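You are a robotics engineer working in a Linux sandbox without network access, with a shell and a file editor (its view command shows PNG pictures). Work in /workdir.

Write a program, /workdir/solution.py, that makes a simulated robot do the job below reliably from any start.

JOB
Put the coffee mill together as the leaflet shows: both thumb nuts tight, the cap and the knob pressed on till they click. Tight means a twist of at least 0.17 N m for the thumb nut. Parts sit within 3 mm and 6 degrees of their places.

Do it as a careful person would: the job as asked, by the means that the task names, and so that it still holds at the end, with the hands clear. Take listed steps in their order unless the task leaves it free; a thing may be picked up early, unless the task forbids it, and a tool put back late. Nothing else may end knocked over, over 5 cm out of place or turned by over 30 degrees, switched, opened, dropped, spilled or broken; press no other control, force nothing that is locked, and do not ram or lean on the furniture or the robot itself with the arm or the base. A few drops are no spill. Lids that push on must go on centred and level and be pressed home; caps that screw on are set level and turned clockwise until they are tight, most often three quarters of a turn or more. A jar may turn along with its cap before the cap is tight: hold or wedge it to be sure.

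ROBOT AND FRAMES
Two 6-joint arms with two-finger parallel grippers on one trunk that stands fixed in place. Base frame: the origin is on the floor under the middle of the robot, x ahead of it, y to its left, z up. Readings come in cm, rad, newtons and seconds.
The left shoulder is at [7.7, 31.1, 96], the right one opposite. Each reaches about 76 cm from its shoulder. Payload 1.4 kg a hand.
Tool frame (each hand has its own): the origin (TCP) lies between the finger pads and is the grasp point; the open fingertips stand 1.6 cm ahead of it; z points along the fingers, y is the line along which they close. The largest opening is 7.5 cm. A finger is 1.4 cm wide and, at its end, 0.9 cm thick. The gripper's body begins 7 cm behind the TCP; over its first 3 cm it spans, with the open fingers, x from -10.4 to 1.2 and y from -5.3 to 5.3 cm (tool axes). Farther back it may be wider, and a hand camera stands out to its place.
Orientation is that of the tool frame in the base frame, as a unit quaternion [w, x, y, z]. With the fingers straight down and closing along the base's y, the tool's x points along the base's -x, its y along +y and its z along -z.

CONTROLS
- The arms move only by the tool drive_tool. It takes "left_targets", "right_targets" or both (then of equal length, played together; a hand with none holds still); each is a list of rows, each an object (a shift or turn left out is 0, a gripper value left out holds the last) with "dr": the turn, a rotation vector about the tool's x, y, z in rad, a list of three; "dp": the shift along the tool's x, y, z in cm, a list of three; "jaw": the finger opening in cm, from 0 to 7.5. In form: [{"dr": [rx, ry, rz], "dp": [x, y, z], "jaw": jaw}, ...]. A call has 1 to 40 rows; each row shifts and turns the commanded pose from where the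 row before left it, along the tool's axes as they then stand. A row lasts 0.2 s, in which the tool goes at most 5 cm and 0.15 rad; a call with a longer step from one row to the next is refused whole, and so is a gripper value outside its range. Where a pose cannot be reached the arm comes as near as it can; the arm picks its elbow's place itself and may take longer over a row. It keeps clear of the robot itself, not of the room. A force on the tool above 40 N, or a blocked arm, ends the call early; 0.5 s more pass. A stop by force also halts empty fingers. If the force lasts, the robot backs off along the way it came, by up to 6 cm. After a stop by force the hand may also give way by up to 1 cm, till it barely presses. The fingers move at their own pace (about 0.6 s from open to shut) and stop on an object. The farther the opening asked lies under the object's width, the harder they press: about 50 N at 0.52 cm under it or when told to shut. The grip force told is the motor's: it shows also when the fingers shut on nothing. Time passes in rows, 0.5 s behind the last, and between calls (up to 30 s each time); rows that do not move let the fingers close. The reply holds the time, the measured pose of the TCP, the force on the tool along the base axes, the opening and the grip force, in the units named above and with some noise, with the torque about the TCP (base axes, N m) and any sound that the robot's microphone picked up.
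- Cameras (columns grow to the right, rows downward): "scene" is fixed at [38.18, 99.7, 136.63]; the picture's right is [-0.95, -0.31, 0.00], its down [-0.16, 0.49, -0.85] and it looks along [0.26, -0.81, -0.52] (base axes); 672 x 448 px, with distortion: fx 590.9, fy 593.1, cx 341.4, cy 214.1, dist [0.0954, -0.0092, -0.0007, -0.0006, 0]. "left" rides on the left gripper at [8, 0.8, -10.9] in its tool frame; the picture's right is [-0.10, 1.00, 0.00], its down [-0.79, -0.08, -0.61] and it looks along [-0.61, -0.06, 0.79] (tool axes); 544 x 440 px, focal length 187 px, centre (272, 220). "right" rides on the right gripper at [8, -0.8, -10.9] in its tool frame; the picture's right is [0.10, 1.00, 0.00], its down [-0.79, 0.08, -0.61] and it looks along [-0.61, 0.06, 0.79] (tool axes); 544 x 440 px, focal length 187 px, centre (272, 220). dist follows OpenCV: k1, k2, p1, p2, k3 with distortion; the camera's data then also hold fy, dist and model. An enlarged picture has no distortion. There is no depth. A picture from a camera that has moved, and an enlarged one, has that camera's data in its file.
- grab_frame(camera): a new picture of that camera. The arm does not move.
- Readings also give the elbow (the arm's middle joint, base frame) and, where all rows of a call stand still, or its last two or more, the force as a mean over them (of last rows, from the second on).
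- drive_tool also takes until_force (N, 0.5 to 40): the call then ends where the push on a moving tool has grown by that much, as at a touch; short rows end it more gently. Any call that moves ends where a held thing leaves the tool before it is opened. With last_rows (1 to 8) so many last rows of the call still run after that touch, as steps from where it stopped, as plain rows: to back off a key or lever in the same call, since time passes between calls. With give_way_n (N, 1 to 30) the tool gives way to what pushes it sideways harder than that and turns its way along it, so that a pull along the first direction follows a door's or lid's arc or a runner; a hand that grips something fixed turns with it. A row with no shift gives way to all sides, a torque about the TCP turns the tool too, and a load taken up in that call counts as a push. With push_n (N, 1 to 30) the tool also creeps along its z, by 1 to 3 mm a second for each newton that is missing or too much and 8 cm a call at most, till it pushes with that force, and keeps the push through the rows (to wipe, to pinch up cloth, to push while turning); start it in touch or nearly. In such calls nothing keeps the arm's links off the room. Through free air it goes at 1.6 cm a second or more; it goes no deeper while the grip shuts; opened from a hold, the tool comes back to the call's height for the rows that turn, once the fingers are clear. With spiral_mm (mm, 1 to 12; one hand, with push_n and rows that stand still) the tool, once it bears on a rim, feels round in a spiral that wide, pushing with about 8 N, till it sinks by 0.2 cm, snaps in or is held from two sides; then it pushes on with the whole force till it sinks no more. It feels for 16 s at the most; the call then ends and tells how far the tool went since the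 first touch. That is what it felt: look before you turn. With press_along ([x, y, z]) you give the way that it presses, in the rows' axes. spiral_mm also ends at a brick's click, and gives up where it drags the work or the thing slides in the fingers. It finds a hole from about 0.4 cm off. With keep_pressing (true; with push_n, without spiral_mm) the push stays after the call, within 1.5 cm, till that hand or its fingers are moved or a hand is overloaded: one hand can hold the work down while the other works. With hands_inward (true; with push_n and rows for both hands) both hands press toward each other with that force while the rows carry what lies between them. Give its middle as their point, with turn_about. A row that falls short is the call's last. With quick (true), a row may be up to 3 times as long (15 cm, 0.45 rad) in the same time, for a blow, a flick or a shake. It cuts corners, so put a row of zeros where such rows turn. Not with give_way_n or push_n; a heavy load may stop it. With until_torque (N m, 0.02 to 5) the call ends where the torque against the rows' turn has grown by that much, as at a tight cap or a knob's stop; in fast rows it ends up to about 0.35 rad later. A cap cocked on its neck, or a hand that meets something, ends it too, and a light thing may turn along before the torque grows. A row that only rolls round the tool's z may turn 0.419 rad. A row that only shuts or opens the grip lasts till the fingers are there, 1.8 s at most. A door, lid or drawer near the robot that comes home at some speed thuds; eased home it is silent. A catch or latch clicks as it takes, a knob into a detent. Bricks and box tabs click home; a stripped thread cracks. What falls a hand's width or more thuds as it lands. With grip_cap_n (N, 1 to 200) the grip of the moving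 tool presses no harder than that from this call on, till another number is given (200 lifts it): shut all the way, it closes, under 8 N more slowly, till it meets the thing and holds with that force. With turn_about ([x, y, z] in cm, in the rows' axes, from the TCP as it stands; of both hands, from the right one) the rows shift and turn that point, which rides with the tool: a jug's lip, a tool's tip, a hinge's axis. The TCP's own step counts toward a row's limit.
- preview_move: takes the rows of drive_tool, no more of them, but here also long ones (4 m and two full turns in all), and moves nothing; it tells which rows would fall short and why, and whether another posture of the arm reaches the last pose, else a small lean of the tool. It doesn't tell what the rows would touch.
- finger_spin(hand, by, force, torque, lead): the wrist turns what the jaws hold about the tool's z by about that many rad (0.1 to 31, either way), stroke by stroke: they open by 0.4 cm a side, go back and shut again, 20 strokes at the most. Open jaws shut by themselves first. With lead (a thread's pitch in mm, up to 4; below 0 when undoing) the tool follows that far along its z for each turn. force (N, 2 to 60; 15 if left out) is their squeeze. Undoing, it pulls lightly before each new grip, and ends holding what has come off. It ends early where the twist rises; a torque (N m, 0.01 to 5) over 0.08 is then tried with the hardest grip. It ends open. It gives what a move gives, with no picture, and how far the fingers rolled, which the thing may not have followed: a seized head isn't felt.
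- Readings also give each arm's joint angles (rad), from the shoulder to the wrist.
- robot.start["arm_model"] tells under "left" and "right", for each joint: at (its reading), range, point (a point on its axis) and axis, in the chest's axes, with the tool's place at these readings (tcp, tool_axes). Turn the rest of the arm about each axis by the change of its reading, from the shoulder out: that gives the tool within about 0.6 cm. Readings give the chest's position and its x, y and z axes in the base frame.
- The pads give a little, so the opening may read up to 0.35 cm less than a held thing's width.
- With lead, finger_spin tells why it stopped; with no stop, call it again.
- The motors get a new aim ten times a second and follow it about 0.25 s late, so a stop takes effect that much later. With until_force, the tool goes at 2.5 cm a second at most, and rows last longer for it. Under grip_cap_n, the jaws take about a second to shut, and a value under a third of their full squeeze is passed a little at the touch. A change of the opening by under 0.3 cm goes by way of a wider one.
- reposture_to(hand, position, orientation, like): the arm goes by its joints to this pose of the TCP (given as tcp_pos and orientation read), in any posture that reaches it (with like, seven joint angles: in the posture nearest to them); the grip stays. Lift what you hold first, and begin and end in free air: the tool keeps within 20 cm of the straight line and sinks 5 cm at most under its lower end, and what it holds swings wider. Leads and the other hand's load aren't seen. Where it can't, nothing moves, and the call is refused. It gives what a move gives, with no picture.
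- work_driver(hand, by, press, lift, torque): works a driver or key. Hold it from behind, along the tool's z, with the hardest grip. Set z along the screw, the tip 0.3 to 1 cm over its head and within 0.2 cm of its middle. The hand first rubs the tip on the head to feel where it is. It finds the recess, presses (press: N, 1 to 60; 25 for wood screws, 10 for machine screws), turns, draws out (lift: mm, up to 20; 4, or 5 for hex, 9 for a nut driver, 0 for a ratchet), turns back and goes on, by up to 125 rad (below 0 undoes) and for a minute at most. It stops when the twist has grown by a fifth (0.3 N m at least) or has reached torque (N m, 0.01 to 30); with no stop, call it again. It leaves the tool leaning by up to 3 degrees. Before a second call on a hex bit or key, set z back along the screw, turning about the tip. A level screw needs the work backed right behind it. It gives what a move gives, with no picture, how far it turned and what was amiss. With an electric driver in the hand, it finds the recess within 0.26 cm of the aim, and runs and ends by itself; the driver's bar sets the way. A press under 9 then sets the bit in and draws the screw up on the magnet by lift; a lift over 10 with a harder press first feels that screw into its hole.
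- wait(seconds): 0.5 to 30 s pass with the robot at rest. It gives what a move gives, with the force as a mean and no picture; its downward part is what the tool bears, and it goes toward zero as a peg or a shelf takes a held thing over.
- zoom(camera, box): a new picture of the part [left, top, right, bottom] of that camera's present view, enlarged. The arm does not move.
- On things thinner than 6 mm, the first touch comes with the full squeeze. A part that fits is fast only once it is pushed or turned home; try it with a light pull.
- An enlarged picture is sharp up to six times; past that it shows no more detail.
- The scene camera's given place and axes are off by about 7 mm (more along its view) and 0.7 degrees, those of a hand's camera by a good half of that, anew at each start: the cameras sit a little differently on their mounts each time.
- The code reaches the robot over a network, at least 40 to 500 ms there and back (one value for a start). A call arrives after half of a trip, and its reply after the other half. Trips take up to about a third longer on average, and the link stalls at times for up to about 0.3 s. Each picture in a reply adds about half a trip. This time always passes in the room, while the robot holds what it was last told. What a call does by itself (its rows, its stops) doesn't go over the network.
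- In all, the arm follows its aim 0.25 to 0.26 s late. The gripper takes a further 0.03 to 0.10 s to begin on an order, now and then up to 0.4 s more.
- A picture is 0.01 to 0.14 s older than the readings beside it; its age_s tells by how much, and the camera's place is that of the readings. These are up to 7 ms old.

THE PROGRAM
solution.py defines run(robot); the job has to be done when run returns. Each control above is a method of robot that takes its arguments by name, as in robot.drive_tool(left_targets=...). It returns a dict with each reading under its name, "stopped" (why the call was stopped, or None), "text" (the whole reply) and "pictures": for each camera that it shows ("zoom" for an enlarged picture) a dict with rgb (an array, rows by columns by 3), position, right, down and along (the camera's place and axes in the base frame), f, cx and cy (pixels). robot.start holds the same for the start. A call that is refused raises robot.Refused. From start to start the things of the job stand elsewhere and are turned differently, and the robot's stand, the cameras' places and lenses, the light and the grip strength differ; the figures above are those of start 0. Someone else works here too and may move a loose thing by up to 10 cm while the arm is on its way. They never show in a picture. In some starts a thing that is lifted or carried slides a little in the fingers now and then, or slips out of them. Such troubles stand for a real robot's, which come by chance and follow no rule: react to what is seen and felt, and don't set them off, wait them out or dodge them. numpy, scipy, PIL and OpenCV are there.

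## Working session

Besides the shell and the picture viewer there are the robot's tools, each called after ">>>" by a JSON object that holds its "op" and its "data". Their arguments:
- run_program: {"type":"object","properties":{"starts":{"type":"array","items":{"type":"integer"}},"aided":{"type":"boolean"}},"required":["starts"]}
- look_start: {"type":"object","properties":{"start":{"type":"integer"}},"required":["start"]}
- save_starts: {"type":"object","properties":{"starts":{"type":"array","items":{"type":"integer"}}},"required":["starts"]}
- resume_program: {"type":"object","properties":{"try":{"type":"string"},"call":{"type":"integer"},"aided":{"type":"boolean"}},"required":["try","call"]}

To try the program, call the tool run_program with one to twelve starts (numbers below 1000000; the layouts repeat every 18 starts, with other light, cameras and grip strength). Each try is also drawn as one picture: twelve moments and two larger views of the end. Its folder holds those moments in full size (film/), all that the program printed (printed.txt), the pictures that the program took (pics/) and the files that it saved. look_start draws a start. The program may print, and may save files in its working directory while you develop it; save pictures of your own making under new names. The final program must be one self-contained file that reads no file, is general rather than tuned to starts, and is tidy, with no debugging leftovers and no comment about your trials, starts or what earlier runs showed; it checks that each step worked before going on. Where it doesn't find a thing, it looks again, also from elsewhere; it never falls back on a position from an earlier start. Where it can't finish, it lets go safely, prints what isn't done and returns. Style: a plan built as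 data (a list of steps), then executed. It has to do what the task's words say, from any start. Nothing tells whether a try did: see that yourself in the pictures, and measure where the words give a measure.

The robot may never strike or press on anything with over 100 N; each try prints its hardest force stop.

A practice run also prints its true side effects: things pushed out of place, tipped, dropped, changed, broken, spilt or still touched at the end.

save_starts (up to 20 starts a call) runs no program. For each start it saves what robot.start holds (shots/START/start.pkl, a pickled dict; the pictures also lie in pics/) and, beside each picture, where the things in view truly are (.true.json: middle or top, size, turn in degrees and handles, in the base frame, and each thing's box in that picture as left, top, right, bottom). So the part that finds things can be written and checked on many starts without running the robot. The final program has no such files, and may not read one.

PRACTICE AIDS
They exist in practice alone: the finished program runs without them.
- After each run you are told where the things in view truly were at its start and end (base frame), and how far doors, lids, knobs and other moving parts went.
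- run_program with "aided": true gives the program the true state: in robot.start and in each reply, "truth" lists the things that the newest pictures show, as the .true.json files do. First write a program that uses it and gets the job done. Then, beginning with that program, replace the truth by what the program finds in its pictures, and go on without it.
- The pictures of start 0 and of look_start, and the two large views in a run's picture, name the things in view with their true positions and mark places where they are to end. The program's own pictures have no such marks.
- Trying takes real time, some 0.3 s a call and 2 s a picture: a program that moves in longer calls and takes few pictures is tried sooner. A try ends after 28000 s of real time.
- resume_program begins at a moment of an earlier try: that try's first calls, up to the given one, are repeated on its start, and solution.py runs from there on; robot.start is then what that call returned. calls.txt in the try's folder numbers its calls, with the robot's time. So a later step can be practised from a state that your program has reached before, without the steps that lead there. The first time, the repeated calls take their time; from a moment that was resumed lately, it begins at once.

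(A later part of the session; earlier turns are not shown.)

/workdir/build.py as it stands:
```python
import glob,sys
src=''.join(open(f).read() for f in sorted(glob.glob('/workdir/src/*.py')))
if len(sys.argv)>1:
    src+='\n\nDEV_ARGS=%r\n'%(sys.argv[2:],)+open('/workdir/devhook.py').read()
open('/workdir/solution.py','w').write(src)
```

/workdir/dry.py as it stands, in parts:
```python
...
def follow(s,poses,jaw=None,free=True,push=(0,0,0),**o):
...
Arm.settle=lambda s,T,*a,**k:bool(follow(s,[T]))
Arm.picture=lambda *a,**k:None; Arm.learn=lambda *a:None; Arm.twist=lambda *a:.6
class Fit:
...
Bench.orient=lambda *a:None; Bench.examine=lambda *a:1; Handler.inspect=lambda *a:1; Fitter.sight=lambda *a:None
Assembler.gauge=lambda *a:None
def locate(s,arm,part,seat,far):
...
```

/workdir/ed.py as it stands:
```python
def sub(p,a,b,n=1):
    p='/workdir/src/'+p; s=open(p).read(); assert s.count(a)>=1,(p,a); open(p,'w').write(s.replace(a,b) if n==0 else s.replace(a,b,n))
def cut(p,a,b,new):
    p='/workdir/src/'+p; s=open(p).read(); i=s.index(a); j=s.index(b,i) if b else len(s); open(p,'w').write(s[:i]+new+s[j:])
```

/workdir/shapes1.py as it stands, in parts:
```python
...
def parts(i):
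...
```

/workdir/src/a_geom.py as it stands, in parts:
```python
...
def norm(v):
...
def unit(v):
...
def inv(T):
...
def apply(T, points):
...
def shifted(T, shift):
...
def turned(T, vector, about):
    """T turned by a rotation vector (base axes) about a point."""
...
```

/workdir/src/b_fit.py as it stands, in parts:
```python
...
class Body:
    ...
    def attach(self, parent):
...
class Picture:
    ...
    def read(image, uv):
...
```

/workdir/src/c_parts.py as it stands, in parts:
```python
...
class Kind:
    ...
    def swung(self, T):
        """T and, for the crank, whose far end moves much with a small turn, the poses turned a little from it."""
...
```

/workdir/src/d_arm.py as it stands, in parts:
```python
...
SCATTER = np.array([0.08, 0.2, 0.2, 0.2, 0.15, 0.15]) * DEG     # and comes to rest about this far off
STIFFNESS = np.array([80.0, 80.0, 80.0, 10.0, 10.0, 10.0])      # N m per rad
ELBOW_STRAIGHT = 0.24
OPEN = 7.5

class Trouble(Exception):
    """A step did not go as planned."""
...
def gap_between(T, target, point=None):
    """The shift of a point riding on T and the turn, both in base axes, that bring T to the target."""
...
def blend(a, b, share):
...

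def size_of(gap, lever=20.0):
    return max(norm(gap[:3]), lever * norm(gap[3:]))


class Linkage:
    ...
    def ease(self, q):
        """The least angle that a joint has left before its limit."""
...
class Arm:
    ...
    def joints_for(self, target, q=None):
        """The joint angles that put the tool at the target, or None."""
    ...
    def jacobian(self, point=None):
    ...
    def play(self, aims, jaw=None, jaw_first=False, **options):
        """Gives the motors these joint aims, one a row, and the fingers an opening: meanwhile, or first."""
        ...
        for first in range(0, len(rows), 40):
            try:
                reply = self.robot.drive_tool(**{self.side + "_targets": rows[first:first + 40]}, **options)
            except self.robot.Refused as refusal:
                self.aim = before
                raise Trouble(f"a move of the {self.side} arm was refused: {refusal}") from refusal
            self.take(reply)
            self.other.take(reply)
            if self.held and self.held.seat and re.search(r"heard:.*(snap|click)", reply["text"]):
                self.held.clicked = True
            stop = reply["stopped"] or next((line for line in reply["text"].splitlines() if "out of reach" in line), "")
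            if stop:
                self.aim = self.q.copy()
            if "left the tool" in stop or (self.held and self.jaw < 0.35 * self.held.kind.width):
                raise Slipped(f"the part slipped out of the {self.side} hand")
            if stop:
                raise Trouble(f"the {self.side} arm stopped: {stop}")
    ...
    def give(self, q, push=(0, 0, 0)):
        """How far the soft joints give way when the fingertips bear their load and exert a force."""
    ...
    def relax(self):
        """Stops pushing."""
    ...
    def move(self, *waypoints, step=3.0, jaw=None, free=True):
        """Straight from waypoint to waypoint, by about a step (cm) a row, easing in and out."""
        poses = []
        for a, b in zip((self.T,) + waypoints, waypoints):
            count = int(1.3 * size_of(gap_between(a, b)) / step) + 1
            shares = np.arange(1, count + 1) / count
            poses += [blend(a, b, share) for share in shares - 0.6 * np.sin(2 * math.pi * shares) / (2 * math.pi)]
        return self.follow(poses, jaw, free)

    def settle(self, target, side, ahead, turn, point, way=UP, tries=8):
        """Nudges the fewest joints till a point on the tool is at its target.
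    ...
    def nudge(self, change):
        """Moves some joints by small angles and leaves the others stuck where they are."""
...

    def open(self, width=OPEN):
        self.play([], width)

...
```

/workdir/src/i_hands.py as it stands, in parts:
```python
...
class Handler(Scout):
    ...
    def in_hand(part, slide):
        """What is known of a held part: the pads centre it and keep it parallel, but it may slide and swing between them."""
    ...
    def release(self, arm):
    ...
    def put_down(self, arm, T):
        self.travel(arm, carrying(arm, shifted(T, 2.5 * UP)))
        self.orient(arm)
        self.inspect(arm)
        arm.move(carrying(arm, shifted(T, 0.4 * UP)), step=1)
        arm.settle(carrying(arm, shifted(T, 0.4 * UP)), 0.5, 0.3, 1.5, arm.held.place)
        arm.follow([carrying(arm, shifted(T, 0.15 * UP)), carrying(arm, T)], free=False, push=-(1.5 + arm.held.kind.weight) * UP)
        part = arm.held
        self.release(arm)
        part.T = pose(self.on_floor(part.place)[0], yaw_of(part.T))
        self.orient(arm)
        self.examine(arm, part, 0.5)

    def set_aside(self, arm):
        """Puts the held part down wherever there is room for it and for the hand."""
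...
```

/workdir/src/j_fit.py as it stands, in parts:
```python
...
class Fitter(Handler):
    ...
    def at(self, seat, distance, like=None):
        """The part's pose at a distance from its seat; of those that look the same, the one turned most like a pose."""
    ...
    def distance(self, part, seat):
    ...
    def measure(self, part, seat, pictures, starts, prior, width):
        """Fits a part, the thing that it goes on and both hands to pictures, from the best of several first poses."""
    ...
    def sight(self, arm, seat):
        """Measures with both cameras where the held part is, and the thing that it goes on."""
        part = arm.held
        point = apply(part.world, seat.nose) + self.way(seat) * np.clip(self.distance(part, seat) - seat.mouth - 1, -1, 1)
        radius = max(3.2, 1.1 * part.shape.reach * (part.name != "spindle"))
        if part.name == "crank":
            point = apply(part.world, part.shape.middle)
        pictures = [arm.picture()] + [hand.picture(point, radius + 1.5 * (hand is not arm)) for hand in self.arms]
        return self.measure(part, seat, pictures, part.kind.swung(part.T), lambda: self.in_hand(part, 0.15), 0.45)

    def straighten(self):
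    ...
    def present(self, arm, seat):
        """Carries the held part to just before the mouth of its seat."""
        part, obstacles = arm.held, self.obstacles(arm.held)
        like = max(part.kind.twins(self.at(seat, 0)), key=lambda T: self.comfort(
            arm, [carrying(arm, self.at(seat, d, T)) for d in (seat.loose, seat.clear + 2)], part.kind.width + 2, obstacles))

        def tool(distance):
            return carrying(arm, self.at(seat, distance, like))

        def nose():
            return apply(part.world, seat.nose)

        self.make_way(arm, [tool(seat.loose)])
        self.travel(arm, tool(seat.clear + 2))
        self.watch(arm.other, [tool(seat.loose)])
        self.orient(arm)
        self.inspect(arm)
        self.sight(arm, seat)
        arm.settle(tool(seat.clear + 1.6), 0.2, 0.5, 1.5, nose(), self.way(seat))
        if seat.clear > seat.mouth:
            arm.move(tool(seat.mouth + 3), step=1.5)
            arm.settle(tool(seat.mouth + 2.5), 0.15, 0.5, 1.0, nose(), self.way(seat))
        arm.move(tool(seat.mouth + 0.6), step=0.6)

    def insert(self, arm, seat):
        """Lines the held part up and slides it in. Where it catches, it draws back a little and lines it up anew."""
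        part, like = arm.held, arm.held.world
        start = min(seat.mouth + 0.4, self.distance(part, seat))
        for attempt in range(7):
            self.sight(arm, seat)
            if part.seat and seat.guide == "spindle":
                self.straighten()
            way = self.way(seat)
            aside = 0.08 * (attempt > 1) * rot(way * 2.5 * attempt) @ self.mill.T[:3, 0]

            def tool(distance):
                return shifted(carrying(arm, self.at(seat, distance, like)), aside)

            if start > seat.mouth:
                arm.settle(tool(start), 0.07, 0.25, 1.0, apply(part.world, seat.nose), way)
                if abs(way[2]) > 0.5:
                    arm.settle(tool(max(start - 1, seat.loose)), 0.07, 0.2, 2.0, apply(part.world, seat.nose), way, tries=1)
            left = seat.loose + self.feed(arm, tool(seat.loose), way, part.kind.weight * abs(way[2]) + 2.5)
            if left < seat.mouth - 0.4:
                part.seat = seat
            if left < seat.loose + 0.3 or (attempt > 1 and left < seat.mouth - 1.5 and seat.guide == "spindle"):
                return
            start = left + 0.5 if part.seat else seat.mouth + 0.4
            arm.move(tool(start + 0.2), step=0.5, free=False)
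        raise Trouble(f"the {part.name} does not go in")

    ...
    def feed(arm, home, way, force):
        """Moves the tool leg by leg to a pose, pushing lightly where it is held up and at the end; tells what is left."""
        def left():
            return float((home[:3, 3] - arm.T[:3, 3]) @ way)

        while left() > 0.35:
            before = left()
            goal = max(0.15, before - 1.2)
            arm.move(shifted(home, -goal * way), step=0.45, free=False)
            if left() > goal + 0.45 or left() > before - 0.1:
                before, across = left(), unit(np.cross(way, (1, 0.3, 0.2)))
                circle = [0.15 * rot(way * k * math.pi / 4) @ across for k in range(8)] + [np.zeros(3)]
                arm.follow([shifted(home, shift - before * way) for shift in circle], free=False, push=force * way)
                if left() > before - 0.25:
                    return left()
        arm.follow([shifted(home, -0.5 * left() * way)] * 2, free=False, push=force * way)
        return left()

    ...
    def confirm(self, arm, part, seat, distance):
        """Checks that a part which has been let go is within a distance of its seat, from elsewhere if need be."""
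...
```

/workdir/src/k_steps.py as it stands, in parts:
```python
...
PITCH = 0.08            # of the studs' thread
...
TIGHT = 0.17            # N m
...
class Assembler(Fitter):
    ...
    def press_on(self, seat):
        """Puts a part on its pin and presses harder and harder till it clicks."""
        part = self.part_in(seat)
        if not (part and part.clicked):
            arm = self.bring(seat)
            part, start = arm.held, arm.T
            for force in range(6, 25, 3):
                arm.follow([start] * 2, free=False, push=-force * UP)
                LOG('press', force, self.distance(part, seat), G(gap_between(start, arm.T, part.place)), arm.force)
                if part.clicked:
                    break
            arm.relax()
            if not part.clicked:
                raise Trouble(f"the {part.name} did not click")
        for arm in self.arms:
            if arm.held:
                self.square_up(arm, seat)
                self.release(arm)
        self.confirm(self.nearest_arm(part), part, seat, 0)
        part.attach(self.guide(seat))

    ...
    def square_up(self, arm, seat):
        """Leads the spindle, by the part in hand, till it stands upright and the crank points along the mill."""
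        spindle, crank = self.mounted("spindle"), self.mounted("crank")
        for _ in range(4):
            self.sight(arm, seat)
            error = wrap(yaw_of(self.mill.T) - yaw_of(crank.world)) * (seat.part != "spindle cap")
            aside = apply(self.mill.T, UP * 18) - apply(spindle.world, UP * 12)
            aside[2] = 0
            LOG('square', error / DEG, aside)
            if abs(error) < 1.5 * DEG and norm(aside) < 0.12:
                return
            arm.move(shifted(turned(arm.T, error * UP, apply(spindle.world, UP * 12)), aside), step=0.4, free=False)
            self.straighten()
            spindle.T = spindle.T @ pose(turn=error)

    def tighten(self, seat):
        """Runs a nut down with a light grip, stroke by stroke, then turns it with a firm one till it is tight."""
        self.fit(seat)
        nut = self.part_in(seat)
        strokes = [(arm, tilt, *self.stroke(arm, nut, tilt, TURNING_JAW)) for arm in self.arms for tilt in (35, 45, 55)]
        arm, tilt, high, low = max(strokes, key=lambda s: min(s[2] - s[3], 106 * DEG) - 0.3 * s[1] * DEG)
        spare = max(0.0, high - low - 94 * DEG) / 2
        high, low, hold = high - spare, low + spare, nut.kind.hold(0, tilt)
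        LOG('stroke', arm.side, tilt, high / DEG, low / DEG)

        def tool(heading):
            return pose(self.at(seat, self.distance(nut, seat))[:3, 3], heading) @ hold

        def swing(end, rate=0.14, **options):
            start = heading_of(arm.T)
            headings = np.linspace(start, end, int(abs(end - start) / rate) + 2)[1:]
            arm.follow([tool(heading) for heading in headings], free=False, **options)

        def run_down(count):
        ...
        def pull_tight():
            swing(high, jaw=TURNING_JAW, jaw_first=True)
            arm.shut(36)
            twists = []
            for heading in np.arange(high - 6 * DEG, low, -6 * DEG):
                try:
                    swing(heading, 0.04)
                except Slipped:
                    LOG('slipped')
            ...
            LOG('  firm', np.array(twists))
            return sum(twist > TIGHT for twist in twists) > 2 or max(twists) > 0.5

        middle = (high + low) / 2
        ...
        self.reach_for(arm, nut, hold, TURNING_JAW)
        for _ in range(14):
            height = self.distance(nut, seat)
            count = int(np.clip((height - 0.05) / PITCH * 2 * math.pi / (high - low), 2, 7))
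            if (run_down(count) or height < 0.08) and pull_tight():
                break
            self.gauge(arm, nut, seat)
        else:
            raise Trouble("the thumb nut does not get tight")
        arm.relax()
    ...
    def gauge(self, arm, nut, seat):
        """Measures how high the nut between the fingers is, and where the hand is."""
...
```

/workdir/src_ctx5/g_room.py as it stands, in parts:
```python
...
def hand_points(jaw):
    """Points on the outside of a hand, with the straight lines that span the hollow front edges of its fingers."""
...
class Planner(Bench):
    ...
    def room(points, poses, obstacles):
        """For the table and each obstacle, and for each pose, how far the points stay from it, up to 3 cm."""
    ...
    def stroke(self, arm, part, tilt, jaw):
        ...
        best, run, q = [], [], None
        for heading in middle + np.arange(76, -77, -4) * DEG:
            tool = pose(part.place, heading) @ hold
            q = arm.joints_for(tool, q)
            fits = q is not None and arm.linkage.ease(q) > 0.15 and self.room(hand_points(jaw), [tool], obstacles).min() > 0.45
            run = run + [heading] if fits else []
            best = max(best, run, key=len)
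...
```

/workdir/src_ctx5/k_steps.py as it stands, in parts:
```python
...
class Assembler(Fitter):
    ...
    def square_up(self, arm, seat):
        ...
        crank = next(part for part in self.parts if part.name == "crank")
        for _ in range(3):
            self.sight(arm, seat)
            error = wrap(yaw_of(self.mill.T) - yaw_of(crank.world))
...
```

```bash
cd /workdir; cat > /tmp/e5.py <<'EOF'
exec(open('/workdir/ed.py').read())
sub('d_arm.py','''def size_of(''','''def eased(count):
    """Shares of a way, one for each row, that start and end slowly."""
    shares = np.arange(1, count + 1) / count
    return shares - 0.6 * np.sin(2 * math.pi * shares) / (2 * math.pi)


def size_of(''')
sub('d_arm.py','''            count = int(1.3 * size_of(gap_between(a, b)) / step) + 1
            shares = np.arange(1, count + 1) / count
            poses += [blend(a, b, share) for share in shares - 0.6 * np.sin(2 * math.pi * shares) / (2 * math.pi)]
''','''            poses += [blend(a, b, share) for share in eased(int(1.3 * size_of(gap_between(a, b)) / step) + 1)]
''')
sub('d_arm.py','''    def open(self, width=OPEN):''','''    def brace(self, target):
        """Takes up the joints' friction in the directions toward a target, so that they will all start together."""
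        q = self.joints_for(target, self.q)
        if q is not None:
            way = np.sign(q - self.q) * (np.abs(q - self.q) > 0.6 * SCATTER)
            self.play([np.where(way, self.q + self.give(self.q) + 0.75 * way * self.trail, self.aim)])

    def dip(self, target, point, way, gap=0.65, depth=0.4):
        """Lowers a point on the tool through its target by the shoulder alone, which keeps it exactly on one arc."""
        riding = apply(inv(self.T), point)
        rate = self.jacobian(point)[:, 1]
        per_cm, mark = 1 / (rate[:3] @ way), apply(target, riding)
        above = shifted(turned(target, -gap * per_cm * rate[3:], mark), -gap * per_cm * rate[:3])
        self.settle(above, 0.06, 0.3, 1.2, point, unit(per_cm * rate[:3]))
        self.nudge(np.eye(6)[1] * per_cm * max(0.1, depth + (mark - apply(self.T, riding)) @ way))

    def open(self, width=OPEN):''')
sub('j_fit.py','''            if start > seat.mouth:
                arm.settle(tool(start), 0.07, 0.25, 1.0, apply(part.world, seat.nose), way)
                if abs(way[2]) > 0.5:
                    arm.settle(tool(max(start - 1, seat.loose)), 0.07, 0.2, 2.0, apply(part.world, seat.nose), way, tries=1)
''','''            if not part.seat and abs(way[2]) > 0.5:
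                arm.dip(tool(seat.mouth), apply(part.world, seat.nose), way)
            elif not part.seat:
                arm.settle(tool(seat.mouth + 0.4), 0.07, 0.25, 1.0, apply(part.world, seat.nose), way)
''')
sub('j_fit.py','''        start = min(seat.mouth + 0.4, self.distance(part, seat))
''','')
sub('j_fit.py','''            if left < seat.mouth - 0.4:
                part.seat = seat
''','''            part.seat = seat if left < max(seat.mouth - 0.9, seat.loose + 0.3) else None
''')
sub('j_fit.py','''            start = left + 0.5 if part.seat else seat.mouth + 0.4
            arm.move(tool(start + 0.2), step=0.5, free=False)
''','''            arm.move(tool(left + 0.5 if part.seat else seat.mouth + 0.7), step=0.5, free=False)
''')
sub('j_fit.py','''        arm.move(tool(seat.mouth + 0.6), step=0.6)
''','''        arm.move(tool(seat.mouth + 0.75), step=0.6)
''')
sub('j_fit.py','''        while left() > 0.35:
            before = left()
            goal = max(0.15, before - 1.2)
''','''        arm.brace(shifted(arm.T, way))
        leg = 0.8
        while left() > 0.35:
            before = left()
            goal, leg = max(0.15, before - leg), 1.2
''')
sub('j_fit.py','''        return self.measure(part, seat, pictures, part.kind.swung(part.T), lambda: self.in_hand(part, 0.15), 0.45)
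''','''        if self.measure(part, seat, pictures, part.kind.swung(part.T), lambda: self.in_hand(part, 0.15), 0.45) < 0.3:
            raise Trouble(f"the {part.name} is not to be made out in the fingers")
''')
# release / recover
sub('i_hands.py','''        part = arm.held
        arm.relax()
        part.attach(None)
        arm.held = None
''','''        part, arm.held = arm.held, None
        arm.relax()
        part.attach(None)
''')
sub('k_steps.py','''                self.release(arm)
                self.confirm(arm, part, seat, seat.clear)
''','''                self.release(arm)
                if norm((part.place - self.at(seat, 0)[:3, 3])[:2]) < 2 or part.seat:
                    self.confirm(arm, part, seat, seat.clear)
                else:
                    self.parts.remove(part)
''')
sub('k_steps.py','for _ in range(4):\n            self.sight(arm, seat)','for _ in range(3):\n            self.sight(arm, seat)')
sub('k_steps.py','norm(aside) < 0.12','norm(aside) < 0.16')
sub('k_steps.py','''                if part.clicked:
                    break
''','''                if part.clicked or self.distance(part, seat) < -1.2:
                    break
''')
# tighten
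sub('g_room.py','np.arange(76, -77, -4)','np.arange(88, -89, -4)')
sub('g_room.py','''            fits = q is not None and arm.linkage.ease(q) > 0.15 and self.room(hand_points(jaw), [tool], obstacles).min() > 0.45
''','''            steady = q is not None and arm.linkage.ease(q) > 0.15 and q[2] > ELBOW_STEADY
            fits = steady and self.room(hand_points(jaw), [tool], obstacles).min() > 0.45
''')
sub('d_arm.py','''ELBOW_STRAIGHT = 0.24
''','''ELBOW_STRAIGHT, ELBOW_STEADY = 0.24, 0.9    # an arm that is stretched farther than the second angle sways
''')
sub('k_steps.py','for tilt in (35, 45, 55)]','for tilt in (45, 52, 60)]')
sub('k_steps.py','''            headings = np.linspace(start, end, int(abs(end - start) / rate) + 2)[1:]
''','''            headings = start + (end - start) * eased(int(abs(end - start) / rate) + 1)
''')
sub('k_steps.py','''            return sum(twist > TIGHT for twist in twists) > 2 or max(twists) > 0.5
''','''            return sum(twist > TIGHT for twist in twists) > 1
''')
sub('k_steps.py','''        for _ in range(14):
            height = self.distance(nut, seat)
            count = int(np.clip((height - 0.05) / PITCH * 2 * math.pi / (high - low), 2, 7))
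            if (run_down(count) or height < 0.08) and pull_tight():
                break
            self.gauge(arm, nut, seat)
''','''        for _ in range(16):
            count = int(np.clip((self.distance(nut, seat) - 0.05) / PITCH * 2 * math.pi / (high - low), 2, 8))
            stiff = run_down(count)
            self.gauge(arm, nut, seat)
            if (stiff or self.distance(nut, seat) < 0.06) and pull_tight() and self.distance(nut, seat) < 0.16 and pull_tight():
                break
''')
s=open('/workdir/dry.py').read()
s=s.replace("Arm.picture=","Arm.dip=lambda s,T,*a,**k:follow(s,[T])\nArm.picture=")
open('/workdir/dry.py','w').write(s)
EOF
python /tmp/e5.py; sed -n '/def insert/,/def locate/p' src/j_fit.py; export OMP_NUM_THREADS=1; python dry.py 1 & python dry.py 6; wait
```

```text
    def insert(self, arm, seat):
        """Lines the held part up and slides it in. Where it catches, it draws back a little and lines it up anew."""
        part, like = arm.held, arm.held.world
        for attempt in range(7):
            self.sight(arm, seat)
            if part.seat and seat.guide == "spindle":
                self.straighten()
            way = self.way(seat)
            aside = 0.08 * (attempt > 1) * rot(way * 2.5 * attempt) @ self.mill.T[:3, 0]

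            def tool(distance):
                return shifted(carrying(arm, self.at(seat, distance, like)), aside)

            if not part.seat and abs(way[2]) > 0.5:
                arm.dip(tool(seat.mouth), apply(part.world, seat.nose), way)
            elif not part.seat:
                arm.settle(tool(seat.mouth + 0.4), 0.07, 0.25, 1.0, apply(part.world, seat.nose), way)
            left = seat.loose + self.feed(arm, tool(seat.loose), way, part.kind.weight * abs(way[2]) + 2.5)
            part.seat = seat if left < max(seat.mouth - 0.9, seat.loose + 0.3) else None
            if left < seat.loose + 0.3 or (attempt > 1 and left < seat.mouth - 1.5 and seat.guide == "spindle"):
                return
            arm.move(tool(left + 0.5 if part.seat else seat.mouth + 0.7), step=0.5, free=False)
        raise Trouble(f"the {part.name} does not go in")

    @staticmethod
    def feed(arm, home, way, force):
        """Moves the tool leg by leg to a pose, pushing lightly where it is held up and at the end; tells what is left."""
        def left():
            return float((home[:3, 3] - arm.T[:3, 3]) @ way)

        arm.brace(shifted(arm.T, way))
        leg = 0.8
        while left() > 0.35:
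            before = left()
            goal, leg = max(0.15, before - leg), 1.2
            arm.move(shifted(home, -goal * way), step=0.45, free=False)
            if left() > goal + 0.45 or left() > before - 0.1:
                before, across = left(), unit(np.cross(way, (1, 0.3, 0.2)))
                circle = [0.15 * rot(way * k * math.pi / 4) @ across for k in range(8)] + [np.zeros(3)]
                arm.follow([shifted(home, shift - before * way) for shift in circle], free=False, push=force * way)
                if left() > before - 0.25:
                    return left()
        arm.follow([shifted(home, -0.5 * left() * way)] * 2, free=False, push=force * way)
        return left()

    def locate(self, arm, part, seat, far):
1 FAIL tighten thumb nut: the thumb nut does not get tight rows 959 gap 9.7 cpu 36 ds cup:l45(1.5) pindle:l35(2.6) e burr:l40(2.6) g burr:l50(1.5) spring:l30(1.7) hopper:r60(1.3) mb nut:l45(1.6)
6 FAIL tighten thumb nut: the thumb nut does not get tight rows 858 gap 12.9 cpu 36 ds cup:l45(1.6) pindle:l35(2.7) e burr:l40(2.6) g burr:l45(1.4) spring:l35(1.7) hopper:r50(1.9) mb nut:l50(1.3)
```

```bash
cd /workdir; python - <<'EOF'
exec(open('/workdir/ed.py').read())
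sub('d_arm.py','if self.held and self.held.seat and re.search','if self.held and re.search')
s=open('/workdir/dry.py').read().replace("Arm.twist=lambda *a:.6","Arm.twist=lambda *a:.3").replace("Assembler.gauge=lambda *a:None","Assembler.gauge=lambda s,arm,nut,seat:setattr(nut,'T',s.at(seat,0))")
open('/workdir/dry.py','w').write(s)
EOF
export OMP_NUM_THREADS=1; STEPS=7,16 python dry.py 1 & STEPS=7,16 python dry.py 6; wait; python build.py dev
```

```text
6 ok rows 666 gap 10.0 cpu 56 mb nut:l50(1.3) mb nut:l50(1.3) w47  cover:r45(2.1) g ring:r45(0.1) crank:r45(1.0) le cap:r45(1.3) k knob:r35(2.7)
1 ok rows 903 gap 13.0 cpu 68 mb nut:l45(1.6) mb nut:l50(0.8) BLIND  cover:l35(2.3) g ring:r30(0.1) g ring:l30(0.4) crank:l35(1.3) le cap:l50(1.1) k knob:r50(2.4)
```

>>> {"op": "run_program", "data": {"starts": [19,31,38,39,41,42,43,45,46,47,48,53]}}

```text
start 19: the program ran to its end; ended at 1481 s after 919 calls; force stops 0; side effects: none; picture: runs/024_start19/film.png
truly, at the start (base frame, cm): coffee mill middle [54.9, 15.1, 79.6], turned -83.0 degrees; grounds cup middle [46.3, 46.3, 76.6], turned -88.0 degrees; mill spindle middle [65.2, 33.5, 81.4], turned -88.0 degrees; cone burr middle [55.7, 33.2, 76.3], turned -88.0 degrees; coil spring middle [57.3, 42.2, 75.7], turned -88.0 degrees; ring burr middle [45.7, 32.7, 76.0], turned -88.0 degrees; bean hopper middle [64.0, -13.4, 77.2], turned -84.0 degrees; hopper cover middle [53.5, -9.4, 75.5], turned -84.0 degrees; setting ring middle [45.2, -26.6, 75.1], turned -84.0 degrees; mill crank middle [44.2, -16.9, 76.8], turned -84.0 degrees; thumb nut middle [63.6, 49.0, 75.3], turned -88.0 degrees; thumb nut middle [63.8, 42.5, 75.3], turned -88.0 degrees; spindle cap middle [54.3,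 -16.9, 75.3], turned -84.0 degrees; crank knob middle [55.0, -23.9, 76.3], turned -84.0 degrees; duster middle [47.4, 62.4, 74.7]; burr tray middle [53.9, 40.1, 75.1], turned -88.0 degrees
truly, at the end (base frame, cm): coffee mill middle [55.0, 15.1, 79.6], turned -83.0 degrees; grounds cup middle [52.4, 14.7, 77.5], turned -83.0 degrees; bean hopper middle [55.0, 15.0, 86.2], turned -83.0 degrees; hopper cover middle [55.0, 15.0, 89.4], turned -64.0 degrees; setting ring middle [55.0, 15.0, 91.1], turned -50.0 degrees; mill crank middle [55.5, 11.4, 92.9], turned -83.0 degrees; thumb nut middle [54.2, 21.1, 84.7], turned 167.0 degrees; thumb nut middle [55.7, 9.2, 84.7], turned -125.0 degrees; spindle cap middle [55.1, 14.9, 93.8], turned -77.0 degrees; crank knob middle [56.0, 7.7, 94.0], turned -43.0 degrees; burr tray middle [53.9, 40.1, 75.1], turned -88.0 degrees; duster middle [47.4, 62.4, 74.7]; crank tray middle [54.3, -16.4, 74.9], turned -84.0 degrees
The mill is put together.

start 31: the program ran to its end; ended at 464 s after 407 calls; force stops 0; side effects: none; picture: runs/024_start31/film.png
truly, at the start (base frame, cm): coffee mill middle [50.8, 14.5, 79.6], turned -90.0 degrees; grounds cup middle [43.2, 46.6, 76.6], turned -90.0 degrees; mill spindle middle [61.6, 33.1, 81.4], turned -90.0 degrees; cone burr middle [52.1, 33.1, 76.3], turned -90.0 degrees; coil spring middle [54.1, 42.1, 75.7], turned -90.0 degrees; ring burr middle [42.1, 33.0, 76.0], turned -90.0 degrees; bean hopper middle [60.2, -16.3, 77.2], turned -92.0 degrees; hopper cover middle [50.4, -11.0, 75.5], turned -92.0 degrees; setting ring middle [39.8, -26.8, 75.1], turned -92.0 degrees; mill crank middle [40.2, -17.1, 76.8], turned -92.0 degrees;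 thumb nut middle [60.5, 48.6, 75.3], turned -90.0 degrees; thumb nut middle [60.6, 42.1, 75.3], turned -90.0 degrees; spindle cap middle [50.1, -18.5, 75.3], turned -92.0 degrees; crank knob middle [49.9, -25.5, 76.3], turned -92.0 degrees; duster middle [42.4, 62.4, 74.7]; burr tray middle [50.6, 40.1, 75.1], turned -90.0 degrees
truly, at the end (base frame, cm): coffee mill middle [50.8, 14.5, 79.6], turned -90.0 degrees; grounds cup middle [42.9, 14.3, 77.4], turned -90.0 degrees; mill spindle middle [61.6, 33.1, 81.4], turned -90.0 degrees; cone burr middle [52.1, 33.1, 76.3], turned -90.0 degrees; coil spring middle [54.1, 42.1, 75.7], turned -90.0 degrees; ring burr middle [42.1, 33.0, 76.0], turned -90.0 degrees; bean hopper middle [60.2, -16.3, 77.2], turned -92.0 degrees; hopper cover middle [50.4, -11.0, 75.5], turned -92.0 degrees; setting ring middle [39.8, -26.8, 75.1], turned -92.0 degrees; mill crank middle [40.2, -17.1, 76.8], turned -92.0 degrees; thumb nut middle [60.5, 48.6, 75.3], turned -90.0 degrees; thumb nut middle [60.6, 42.1, 75.3], turned -90.0 degrees; spindle cap middle [50.1, -18.5, 75.3], turned -92.0 degrees; crank knob middle [49.9, -25.5, 76.3], turned -92.0 degrees; burr tray middle [50.6, 40.1, 75.1], turned -90.0 degrees; duster middle [42.4, 62.4, 74.7]
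fit grounds cup: the grounds cup does not go in
fit grounds cup: the grounds cup does not go in
fit grounds cup: the grounds cup does not go in
fit grounds cup: the grounds cup does not go in
fit grounds cup: the grounds cup does not go in
Not done: fit grounds cup, push_home grounds cup, fit spindle, fit cone burr, fit ring burr, fit coil spring, fit hopper, fit thumb nut, tighten thumb nut, fit thumb nut, tighten thumb nut, fit hopper cover, fit setting ring, fit crank, press_on spindle cap, press_on crank knob

start 38: the program ran to its end; ended at 2090 s after 1179 calls; force stops 0; side effects: none; picture: runs/024_start38/film.png
truly, at the start (base frame, cm): coffee mill middle [51.9, 13.8, 79.6], turned -100.0 degrees; grounds cup middle [43.6, 45.3, 76.6], turned -91.0 degrees; mill spindle middle [61.6, 31.3, 81.4], turned -91.0 degrees; cone burr middle [52.1, 31.6, 76.3], turned -91.0 degrees; coil spring middle [54.3, 40.5, 75.7], turned -91.0 degrees; ring burr middle [42.1, 31.8, 76.0], turned -91.0 degrees; bean hopper middle [60.1, -15.5, 77.2], turned -90.0 degrees; hopper cover middle [50.1, -10.6, 75.5], turned -90.0 degrees; setting ring middle [40.1, -26.8, 75.1], turned -90.0 degrees; mill crank middle [40.1, -17.1, 76.8], turned -90.0 degrees; thumb nut middle [61.0, 46.9, 75.3], turned -91.0 degrees; thumb nut middle [60.8, 40.4, 75.3], turned -91.0 degrees; spindle cap middle [50.1, -18.1, 75.3], turned -90.0 degrees; crank knob middle [50.1, -25.1, 76.3], turned -90.0 degrees; duster middle [42.4, 62.4, 74.7]; burr tray middle [50.8, 38.6, 75.1], turned -91.0 degrees
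truly, at the end (base frame, cm): coffee mill middle [51.8, 13.8, 79.6], turned -101.0 degrees; grounds cup middle [49.3, 14.2, 77.5], turned -101.0 degrees; bean hopper middle [51.8, 13.7, 86.2], turned -101.0 degrees; hopper cover middle [51.8, 13.6, 89.4], turned -73.0 degrees; setting ring middle [51.8, 13.6, 91.1], turned -39.0 degrees; mill crank middle [51.0, 10.1, 92.9], turned -102.0 degrees; thumb nut middle [52.9, 19.7, 84.7], turned 145.0 degrees; thumb nut middle [50.7, 7.9, 84.7], turned 141.0 degrees; spindle cap middle [51.8, 13.5, 93.8], turned -82.0 degrees; crank knob middle [50.3, 6.4, 94.0], turned -54.0 degrees; burr tray middle [50.8, 38.6, 75.1], turned -91.0 degrees; duster middle [42.4, 62.4, 74.7]; crank tray middle [50.3, -17.6, 74.9], turned -90.0 degrees
tighten thumb nut: the thumb nut does not get tight
fit hopper cover: the hopper cover is not where it was
press_on spindle cap: the spindle cap is not where it was
The mill is put together.

start 39: the program ran to its end; ended at 1680 s after 1018 calls; force stops 0; side effects: none; picture: runs/024_start39/film.png
truly, at the start (base frame, cm): coffee mill middle [53.0, 9.3, 79.6], turned -89.0 degrees; grounds cup middle [45.9, 43.7, 76.6], turned -85.0 degrees; mill spindle middle [65.4, 31.9, 81.4], turned -85.0 degrees; cone burr middle [55.9, 31.1, 76.3], turned -85.0 degrees; coil spring middle [57.1, 40.2, 75.7], turned -85.0 degrees; ring burr middle [46.0, 30.2, 76.0], turned -85.0 degrees; bean hopper middle [64.4, -13.8, 77.2], turned -87.0 degrees; hopper cover middle [54.2, -9.2, 75.5], turned -87.0 degrees; setting ring middle [44.9, -25.9, 75.1], turned -87.0 degrees; mill crank middle [44.5, -16.2, 76.8], turned -87.0 degrees; thumb nut middle [63.0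, 47.3, 75.3], turned -85.0 degrees; thumb nut middle [63.6, 40.8, 75.3], turned -85.0 degrees; spindle cap middle [54.5, -16.7, 75.3], turned -87.0 degrees; crank knob middle [54.8, -23.7, 76.3], turned -87.0 degrees; duster middle [47.4, 62.4, 74.7]; burr tray middle [53.8, 37.9, 75.1], turned -85.0 degrees
truly, at the end (base frame, cm): coffee mill middle [53.0, 9.3, 79.6], turned -89.0 degrees; grounds cup middle [50.4, 9.2, 77.5], turned -89.0 degrees; bean hopper middle [53.0, 9.2, 86.2], turned -89.0 degrees; hopper cover middle [53.0, 9.1, 89.4], turned -71.0 degrees; setting ring middle [53.0, 9.1, 91.1], turned -27.0 degrees; mill crank middle [53.0, 5.5, 92.9], turned -90.0 degrees; thumb nut middle [53.1, 3.3, 84.7], turned -130.0 degrees; thumb nut middle [52.9, 15.3, 84.7], turned 156.0 degrees; spindle cap middle [53.0, 9.0, 93.8], turned -78.0 degrees; crank knob middle [53.0, 1.7, 94.0], turned -61.0 degrees; burr tray middle [53.8, 37.9, 75.1], turned -85.0 degrees; duster middle [47.4, 62.4, 74.7]; crank tray middle [54.7, -16.2, 74.9], turned -87.0 degrees
fit thumb nut: the thumb nut does not go in
The mill is put together.

start 41: the program ran to its end; ended at 1644 s after 1025 calls; force stops 0; side effects: none; picture: runs/024_start41/film.png
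truly, at the start (base frame, cm): coffee mill middle [52.2, 11.8, 79.6], turned -94.0 degrees; grounds cup middle [41.0, 41.9, 76.6], turned -90.0 degrees; mill spindle middle [59.3, 28.3, 81.4], turned -90.0 degrees; cone burr middle [49.8, 28.4, 76.3], turned -90.0 degrees; coil spring middle [51.8, 37.4, 75.7], turned -90.0 degrees; ring burr middle [39.8, 28.4, 76.0], turned -90.0 degrees; bean hopper middle [58.0, -12.1, 77.2], turned -88.0 degrees; hopper cover middle [47.8, -7.5, 75.5], turned -88.0 degrees; setting ring middle [38.5, -24.1, 75.1], turned -88.0 degrees; mill crank middle [38.1, -14.4, 76.8], turned -88.0 degrees; thumb nut middle [58.4, 43.8, 75.3], turned -90.0 degrees; thumb nut middle [58.3, 37.3, 75.3], turned -90.0 degrees; spindle cap middle [48.1, -15.0, 75.3], turned -88.0 degrees; crank knob middle [48.4, -22.0, 76.3], turned -88.0 degrees; duster middle [42.4, 62.4, 74.7]; burr tray middle [48.3, 35.4, 75.1], turned -90.0 degrees
truly, at the end (base frame, cm): coffee mill middle [52.2, 11.9, 79.6], turned -94.0 degrees; grounds cup middle [49.7, 12.1, 77.5], turned -94.0 degrees; bean hopper middle [52.2, 11.8, 86.2], turned -94.0 degrees; hopper cover middle [52.2, 11.7, 89.4], turned -62.0 degrees; setting ring middle [52.2, 11.7, 91.1], turned -44.0 degrees; mill crank middle [51.9, 8.0, 92.9], turned -94.0 degrees; thumb nut middle [52.6, 17.9, 84.7], turned 149.0 degrees; thumb nut middle [51.8, 5.9, 84.7], turned 115.0 degrees; spindle cap middle [52.2, 11.5, 93.8], turned -77.0 degrees; crank knob middle [51.7, 4.3, 94.0], turned -60.0 degrees; burr tray middle [48.3, 35.4, 75.1], turned -90.0 degrees; duster middle [42.4, 62.4, 74.7]; crank tray middle [48.1, -14.5, 74.9], turned -88.0 degrees
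The mill is put together.

start 42: the program ran to its end; ended at 1010 s after 687 calls; force stops 0; side effects: mill hopper is still touched; picture: runs/024_start42/film.png
truly, at the start (base frame, cm): coffee mill middle [54.9, 4.8, 79.6], turned -117.0 degrees; grounds cup middle [46.3, 41.3, 76.6], turned -91.0 degrees; mill spindle middle [64.4, 27.6, 81.4], turned -91.0 degrees; cone burr middle [54.9, 27.7, 76.3], turned -91.0 degrees; coil spring middle [57.0, 36.7, 75.7], turned -91.0 degrees; ring burr middle [44.9, 27.8, 76.0], turned -91.0 degrees; bean hopper middle [64.4, -20.1, 77.2], turned -85.0 degrees; hopper cover middle [54.0, -16.0, 75.5], turned -85.0 degrees; setting ring middle [45.5, -33.1, 75.1], turned -85.0 degrees; mill crank middle [44.7, -23.4, 76.8], turned -85.0 degrees; thumb nut middle [63.6, 43.1, 75.3], turned -91.0 degrees; thumb nut middle [63.5, 36.6, 75.3], turned -91.0 degrees; spindle cap middle [54.7, -23.5, 75.3], turned -85.0 degrees; crank knob middle [55.3, -30.5, 76.3], turned -85.0 degrees; duster middle [47.4, 57.4, 74.7]; burr tray middle [53.5, 34.7, 75.1], turned -91.0 degrees
truly, at the end (base frame, cm): coffee mill middle [55.1, 4.8, 79.6], turned -118.0 degrees; grounds cup middle [52.8, 6.1, 77.5], turned -119.0 degrees; mill spindle middle [55.1, 4.8, 87.0], turned -132.0 degrees; ring burr middle [55.1, 4.8, 83.4], turned -118.0 degrees; bean hopper middle [55.1, 4.7, 86.2], turned -118.0 degrees; hopper cover middle [54.0, -16.0, 75.5], turned -85.0 degrees; setting ring middle [45.5, -33.1, 75.1], turned -85.0 degrees; mill crank middle [44.7, -23.4, 76.8], turned -85.0 degrees; thumb nut middle [57.9, 10.1, 84.7], turned -80.0 degrees; thumb nut middle [63.5, 36.6, 75.3], turned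 -91.0 degrees; spindle cap middle [54.7, -23.5, 75.3], turned -85.0 degrees; crank knob middle [55.3, -30.5, 76.3], turned -85.0 degrees; burr tray middle [53.5, 34.7, 75.1], turned -91.0 degrees; crank tray middle [54.7, -23.0, 74.9], turned -85.0 degrees; mill leaflet middle [85.9, 34.3, 87.3], turned -88.0 degrees
fit thumb nut: the thumb nut does not go in
fit thumb nut: the thumb nut does not go in
tighten thumb nut: the part slipped out of the left hand
                 ~~~~~~~~~~~~~~~~~~~~~~~~~~~~~~~~~~~~~~~~~~~~~~~~~~~~~~~~^~~~~~~~~~~~~~
ZeroDivisionError: float division by zero

start 43: the program ran to its end; ended at 1497 s after 946 calls; force stops 0; side effects: mill crank is still touched; picture: runs/024_start43/film.png
truly, at the start (base frame, cm): coffee mill middle [55.1, 9.2, 79.6], turned -100.0 degrees; grounds cup middle [45.8, 40.9, 76.6], turned -89.0 degrees; mill spindle middle [64.3, 27.6, 81.4], turned -89.0 degrees; cone burr middle [54.8, 27.5, 76.3], turned -89.0 degrees; coil spring middle [56.7, 36.5, 75.7], turned -89.0 degrees; ring burr middle [44.8, 27.4, 76.0], turned -89.0 degrees; bean hopper middle [64.4, -20.8, 77.2], turned -90.0 degrees; hopper cover middle [54.4, -15.9, 75.5], turned -90.0 degrees; setting ring middle [44.4, -32.1, 75.1], turned -90.0 degrees; mill crank middle [44.4, -22.4, 76.8], turned -90.0 degrees; thumb nut middle [63.2, 43.1, 75.3], turned -89.0 degrees; thumb nut middle [63.2, 36.6, 75.3], turned -89.0 degrees; spindle cap middle [54.4, -23.4, 75.3], turned -90.0 degrees; crank knob middle [54.4, -30.4, 76.3], turned -90.0 degrees; duster middle [47.4, 57.4, 74.7]; burr tray middle [53.2, 34.5, 75.1], turned -89.0 degrees
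truly, at the end (base frame, cm): coffee mill middle [55.3, 9.1, 79.6], turned -102.0 degrees; grounds cup middle [52.8, 9.6, 77.5], turned -102.0 degrees; mill spindle middle [55.3, 9.1, 87.0], turned -118.0 degrees; bean hopper middle [55.4, 9.0, 86.2], turned -102.0 degrees; hopper cover middle [55.3, 9.0, 89.4], turned -73.0 degrees; setting ring middle [55.2, 9.1, 91.1], turned -100.0 degrees; mill crank middle [29.6, -42.6, 100.5], turned -166.0 degrees; thumb nut middle [56.6, 15.0, 84.7], turned 148.0 degrees; thumb nut middle [54.1, 3.2, 84.7], turned -108.0 degrees; spindle cap middle [54.6, -23.3, 75.3], turned -90.0 degrees; crank knob middle [54.6, -30.3, 76.3], turned -90.0 degrees; duster middle [47.4, 57.4, 74.7]; burr tray middle [53.2, 34.5, 75.1], turned -89.0 degrees; crank tray middle [54.6, -22.8, 74.9], turned -90.0 degrees
fit cone burr: the cone burr does not go in
fit crank: the right arm does not reach that far
fit crank: the right hand finds no free way
fit crank: the right hand finds no free way
fit crank: the right hand finds no free way
fit crank: the right hand finds no free way
Not done: fit crank, press_on spindle cap, press_on crank knob

start 45: the program ran to its end; ended at 1618 s after 856 calls; force stops 0; side effects: none; picture: runs/024_start45/film.png
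truly, at the start (base frame, cm): coffee mill middle [51.3, 11.3, 79.6], turned -83.0 degrees; grounds cup middle [43.2, 45.2, 76.6], turned -89.0 degrees; mill spindle middle [61.8, 32.0, 81.4], turned -89.0 degrees; cone burr middle [52.3, 31.9, 76.3], turned -89.0 degrees; coil spring middle [54.1, 40.9, 75.7], turned -89.0 degrees; ring burr middle [42.3, 31.7, 76.0], turned -89.0 degrees; bean hopper middle [60.9, -16.4, 77.2], turned -92.0 degrees; hopper cover middle [51.1, -11.0, 75.5], turned -92.0 degrees; setting ring middle [40.5, -26.8, 75.1], turned -92.0 degrees; mill crank middle [40.8, -17.1, 76.8], turned -92.0 degrees; thumb nut middle [60.5, 47.5, 75.3], turned -89.0 degrees; thumb nut middle [60.6, 41.0, 75.3], turned -89.0 degrees; spindle cap middle [50.8, -18.5, 75.3], turned -92.0 degrees; crank knob middle [50.5, -25.5, 76.3], turned -92.0 degrees; duster middle [42.4, 62.4, 74.7]; burr tray middle [50.6, 38.8, 75.1], turned -89.0 degrees
truly, at the end (base frame, cm): coffee mill middle [51.1, 11.2, 79.6], turned -85.0 degrees; grounds cup middle [48.6, 11.0, 77.5], turned -85.0 degrees; ring burr middle [51.1, 11.2, 83.4], turned -85.0 degrees; bean hopper middle [51.2, 11.1, 86.2], turned -85.0 degrees; hopper cover middle [51.1, 11.1, 89.4], turned -66.0 degrees; setting ring middle [51.1, 11.2, 91.1], turned -97.0 degrees; mill crank middle [51.2, 7.6, 92.9], turned -88.0 degrees; thumb nut middle [51.6, 5.2, 84.7], turned 126.0 degrees; thumb nut middle [50.6, 17.2, 84.7], turned 162.0 degrees; spindle cap middle [51.1, 11.1, 93.8], turned -75.0 degrees; crank knob middle [51.4, 3.8, 94.0], turned -71.0 degrees; burr tray middle [50.6, 38.8, 75.1], turned -89.0 degrees; duster middle [42.4, 62.4, 74.7]; crank tray middle [50.8, -18.0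, 74.9], turned -92.0 degrees
The mill is put together.

start 46: the program ran to its end; ended at 2001 s after 969 calls; force stops 0; side effects: none; picture: runs/024_start46/film.png
truly, at the start (base frame, cm): coffee mill middle [51.5, 14.0, 79.6], turned -78.0 degrees; grounds cup middle [40.8, 46.7, 76.6], turned -89.0 degrees; mill spindle middle [59.4, 33.6, 81.4], turned -89.0 degrees; cone burr middle [49.9, 33.4, 76.3], turned -89.0 degrees; coil spring middle [51.7, 42.5, 75.7], turned -89.0 degrees; ring burr middle [39.9, 33.2, 76.0], turned -89.0 degrees; bean hopper middle [62.7, -14.2, 77.2], turned -93.0 degrees; hopper cover middle [53.0, -8.8, 75.5], turned -93.0 degrees; setting ring middle [42.3, -24.5, 75.1], turned -93.0 degrees; mill crank middle [42.7, -14.8, 76.8], turned -93.0 degrees; thumb nut middle [58.1, 49.1, 75.3], turned -89.0 degrees; thumb nut middle [58.2, 42.6, 75.3], turned -89.0 degrees; spindle cap middle [52.6, -16.3, 75.3], turned -93.0 degrees; crank knob middle [52.3, -23.2, 76.3], turned -93.0 degrees; duster middle [42.4, 62.4, 74.7]; burr tray middle [48.3, 40.4, 75.1], turned -89.0 degrees
truly, at the end (base frame, cm): coffee mill middle [51.4, 13.9, 79.6], turned -79.0 degrees; grounds cup middle [48.9, 13.5, 77.5], turned -79.0 degrees; bean hopper middle [51.5, 13.8, 86.2], turned -80.0 degrees; hopper cover middle [51.4, 13.8, 89.4], turned -58.0 degrees; setting ring middle [51.4, 13.8, 91.1], turned -44.0 degrees; mill crank middle [52.0, 10.2, 92.9], turned -80.0 degrees; thumb nut middle [50.3, 19.8, 84.7], turned 172.0 degrees; thumb nut middle [52.6, 8.0, 84.7], turned 165.0 degrees; spindle cap middle [51.4, 13.7, 93.8], turned -67.0 degrees; crank knob middle [52.7, 6.5, 94.0], turned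 -42.0 degrees; burr tray middle [48.2, 40.4, 75.1], turned -89.0 degrees; duster middle [42.4, 62.4, 74.7]; crank tray middle [52.7, -15.7, 74.9], turned -93.0 degrees
fit ring burr: the ring burr is not where it was
fit hopper cover: the hopper cover is 0.6 cm short of its place
The mill is put together.

start 47: the program ran to its end; ended at 1707 s after 876 calls; force stops 0; side effects: none; picture: runs/024_start47/film.png
truly, at the start (base frame, cm): coffee mill middle [52.1, 14.8, 79.6], turned -93.0 degrees; grounds cup middle [41.8, 45.4, 76.6], turned -89.0 degrees; mill spindle middle [60.3, 32.1, 81.4], turned -89.0 degrees; cone burr middle [50.8, 32.0, 76.3], turned -89.0 degrees; coil spring middle [52.7, 41.0, 75.7], turned -89.0 degrees; ring burr middle [40.8, 31.9, 76.0], turned -89.0 degrees; bean hopper middle [62.2, -15.5, 77.2], turned -88.0 degrees; hopper cover middle [52.0, -10.8, 75.5], turned -88.0 degrees; setting ring middle [42.5, -27.3, 75.1], turned -88.0 degrees; mill crank middle [42.2, -17.6, 76.8], turned -88.0 degrees; thumb nut middle [59.1, 47.5, 75.3], turned -89.0 degrees; thumb nut middle [59.2, 41.0, 75.3], turned -89.0 degrees; spindle cap middle [52.2, -18.3, 75.3], turned -88.0 degrees; crank knob middle [52.4, -25.3, 76.3], turned -88.0 degrees; duster middle [42.4, 62.4, 74.7]; burr tray middle [49.2, 38.9, 75.1], turned -89.0 degrees
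truly, at the end (base frame, cm): coffee mill middle [52.2, 14.8, 79.6], turned -93.0 degrees; grounds cup middle [49.6, 14.9, 77.5], turned -93.0 degrees; bean hopper middle [52.3, 14.7, 86.2], turned -93.0 degrees; hopper cover middle [52.1, 14.7, 89.4], turned -63.0 degrees; setting ring middle [52.1, 14.7, 91.1], turned -82.0 degrees; mill crank middle [51.9, 11.1, 92.9], turned -95.0 degrees; thumb nut middle [52.5, 20.8, 84.7], turned 155.0 degrees; thumb nut middle [51.9, 8.8, 84.7], turned 119.0 degrees; spindle cap middle [52.1, 14.6, 93.8], turned -79.0 degrees; crank knob middle [51.6, 7.4, 94.0], turned -45.0 degrees; burr tray middle [49.2, 39.0, 75.1], turned -89.0 degrees; duster middle [42.4, 62.4, 74.7]; crank tray middle [52.4, -17.8, 74.9], turned -88.0 degrees
The mill is put together.

start 48: the program ran to its end; ended at 1807 s after 966 calls; force stops 0; side effects: none; picture: runs/024_start48/film.png
truly, at the start (base frame, cm): coffee mill middle [51.2, 16.5, 79.6], turned -72.0 degrees; grounds cup middle [43.6, 50.3, 76.6], turned -91.0 degrees; mill spindle middle [61.8, 36.5, 81.4], turned -91.0 degrees; cone burr middle [52.3, 36.7, 76.3], turned -91.0 degrees; coil spring middle [54.4, 45.6, 75.7], turned -91.0 degrees; ring burr middle [42.3, 36.8, 76.0], turned -91.0 degrees; bean hopper middle [62.1, -11.1, 77.2], turned -95.0 degrees; hopper cover middle [52.6, -5.3, 75.5], turned -95.0 degrees; setting ring middle [41.2, -20.6, 75.1], turned -95.0 degrees; mill crank middle [42.1, -10.9, 76.8], turned -95.0 degrees; thumb nut middle [61.0, 52.0, 75.3], turned -91.0 degrees; thumb nut middle [60.9, 45.5, 75.3], turned -91.0 degrees; spindle cap middle [51.9, -12.8, 75.3], turned -95.0 degrees; crank knob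 middle [51.3, -19.7, 76.3], turned -95.0 degrees; crank tray middle [52.0, -12.3, 74.9], turned -95.0 degrees; duster middle [42.4, 67.4, 74.7]
truly, at the end (base frame, cm): coffee mill middle [51.1, 16.4, 79.6], turned -73.0 degrees; grounds cup middle [48.6, 15.7, 77.5], turned -73.0 degrees; bean hopper middle [51.2, 16.3, 86.2], turned -73.0 degrees; hopper cover middle [51.2, 16.3, 89.4], turned -93.0 degrees; setting ring middle [51.2, 16.3, 91.1], turned -20.0 degrees; mill crank middle [52.3, 12.8, 92.9], turned -73.0 degrees; thumb nut middle [49.4, 22.1, 84.7], turned 149.0 degrees; thumb nut middle [52.8, 10.6, 84.7], turned 139.0 degrees; spindle cap middle [51.3, 16.2, 93.8], turned -66.0 degrees; crank knob middle [53.3, 9.2, 93.9], turned -61.0 degrees; burr tray middle [50.9, 43.7, 75.1], turned -91.0 degrees; duster middle [42.4, 67.4, 74.7]; crank tray middle [52.1, -12.3, 74.9], turned -95.0 degrees
fit cone burr: the cone burr is not where it was
The mill is put together.

start 53: the program ran to its end; ended at 1971 s after 977 calls; force stops 0; side effects: none; picture: runs/024_start53/film.png
truly, at the start (base frame, cm): coffee mill middle [50.2, 20.1, 79.6], turned -79.0 degrees; grounds cup middle [41.3, 51.4, 76.6], turned -91.0 degrees; mill spindle middle [59.5, 37.7, 81.4], turned -91.0 degrees; cone burr middle [50.0, 37.8, 76.3], turned -91.0 degrees; coil spring middle [52.1, 46.8, 75.7], turned -91.0 degrees; ring burr middle [40.0, 37.9, 76.0], turned -91.0 degrees; bean hopper middle [59.0, -8.1, 77.2], turned -87.0 degrees; hopper cover middle [48.8, -3.7, 75.5], turned -87.0 degrees; setting ring middle [39.7, -20.4, 75.1], turned -87.0 degrees; mill crank middle [39.2, -10.7, 76.8], turned -87.0 degrees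; thumb nut middle [58.7, 53.2, 75.3], turned -91.0 degrees; thumb nut middle [58.6, 46.7, 75.3], turned -91.0 degrees; spindle cap middle [49.2, -11.2, 75.3], turned -87.0 degrees; crank knob middle [49.6, -18.1, 76.3], turned -87.0 degrees; burr tray middle [48.6, 44.8, 75.1], turned -91.0 degrees; duster middle [42.4, 67.4, 74.7]
truly, at the end (base frame, cm): coffee mill middle [50.2, 20.1, 79.6], turned -80.0 degrees; grounds cup middle [47.7, 19.6, 77.5], turned -80.0 degrees; ring burr middle [50.2, 20.1, 83.4], turned -169.0 degrees; bean hopper middle [50.3, 20.0, 86.2], turned -80.0 degrees; hopper cover middle [50.2, 20.1, 89.4], turned -61.0 degrees; setting ring middle [50.2, 20.1, 91.1], turned -47.0 degrees; mill crank middle [50.9, 16.5, 92.9], turned -79.0 degrees; thumb nut middle [49.1, 26.0, 84.7], turned 161.0 degrees; thumb nut middle [51.3, 14.2, 84.7], turned 148.0 degrees; spindle cap middle [50.3, 20.0, 93.8], turned -61.0 degrees; crank knob middle [51.6, 12.8, 94.0], turned -60.0 degrees; burr tray middle [48.6, 44.8, 75.1], turned -91.0 degrees; duster middle [42.4, 67.4, 74.7]; crank tray middle [49.2, -10.7, 74.9], turned -87.0 degrees
fit thumb nut: the thumb nut does not go in
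The mill is put together.
```

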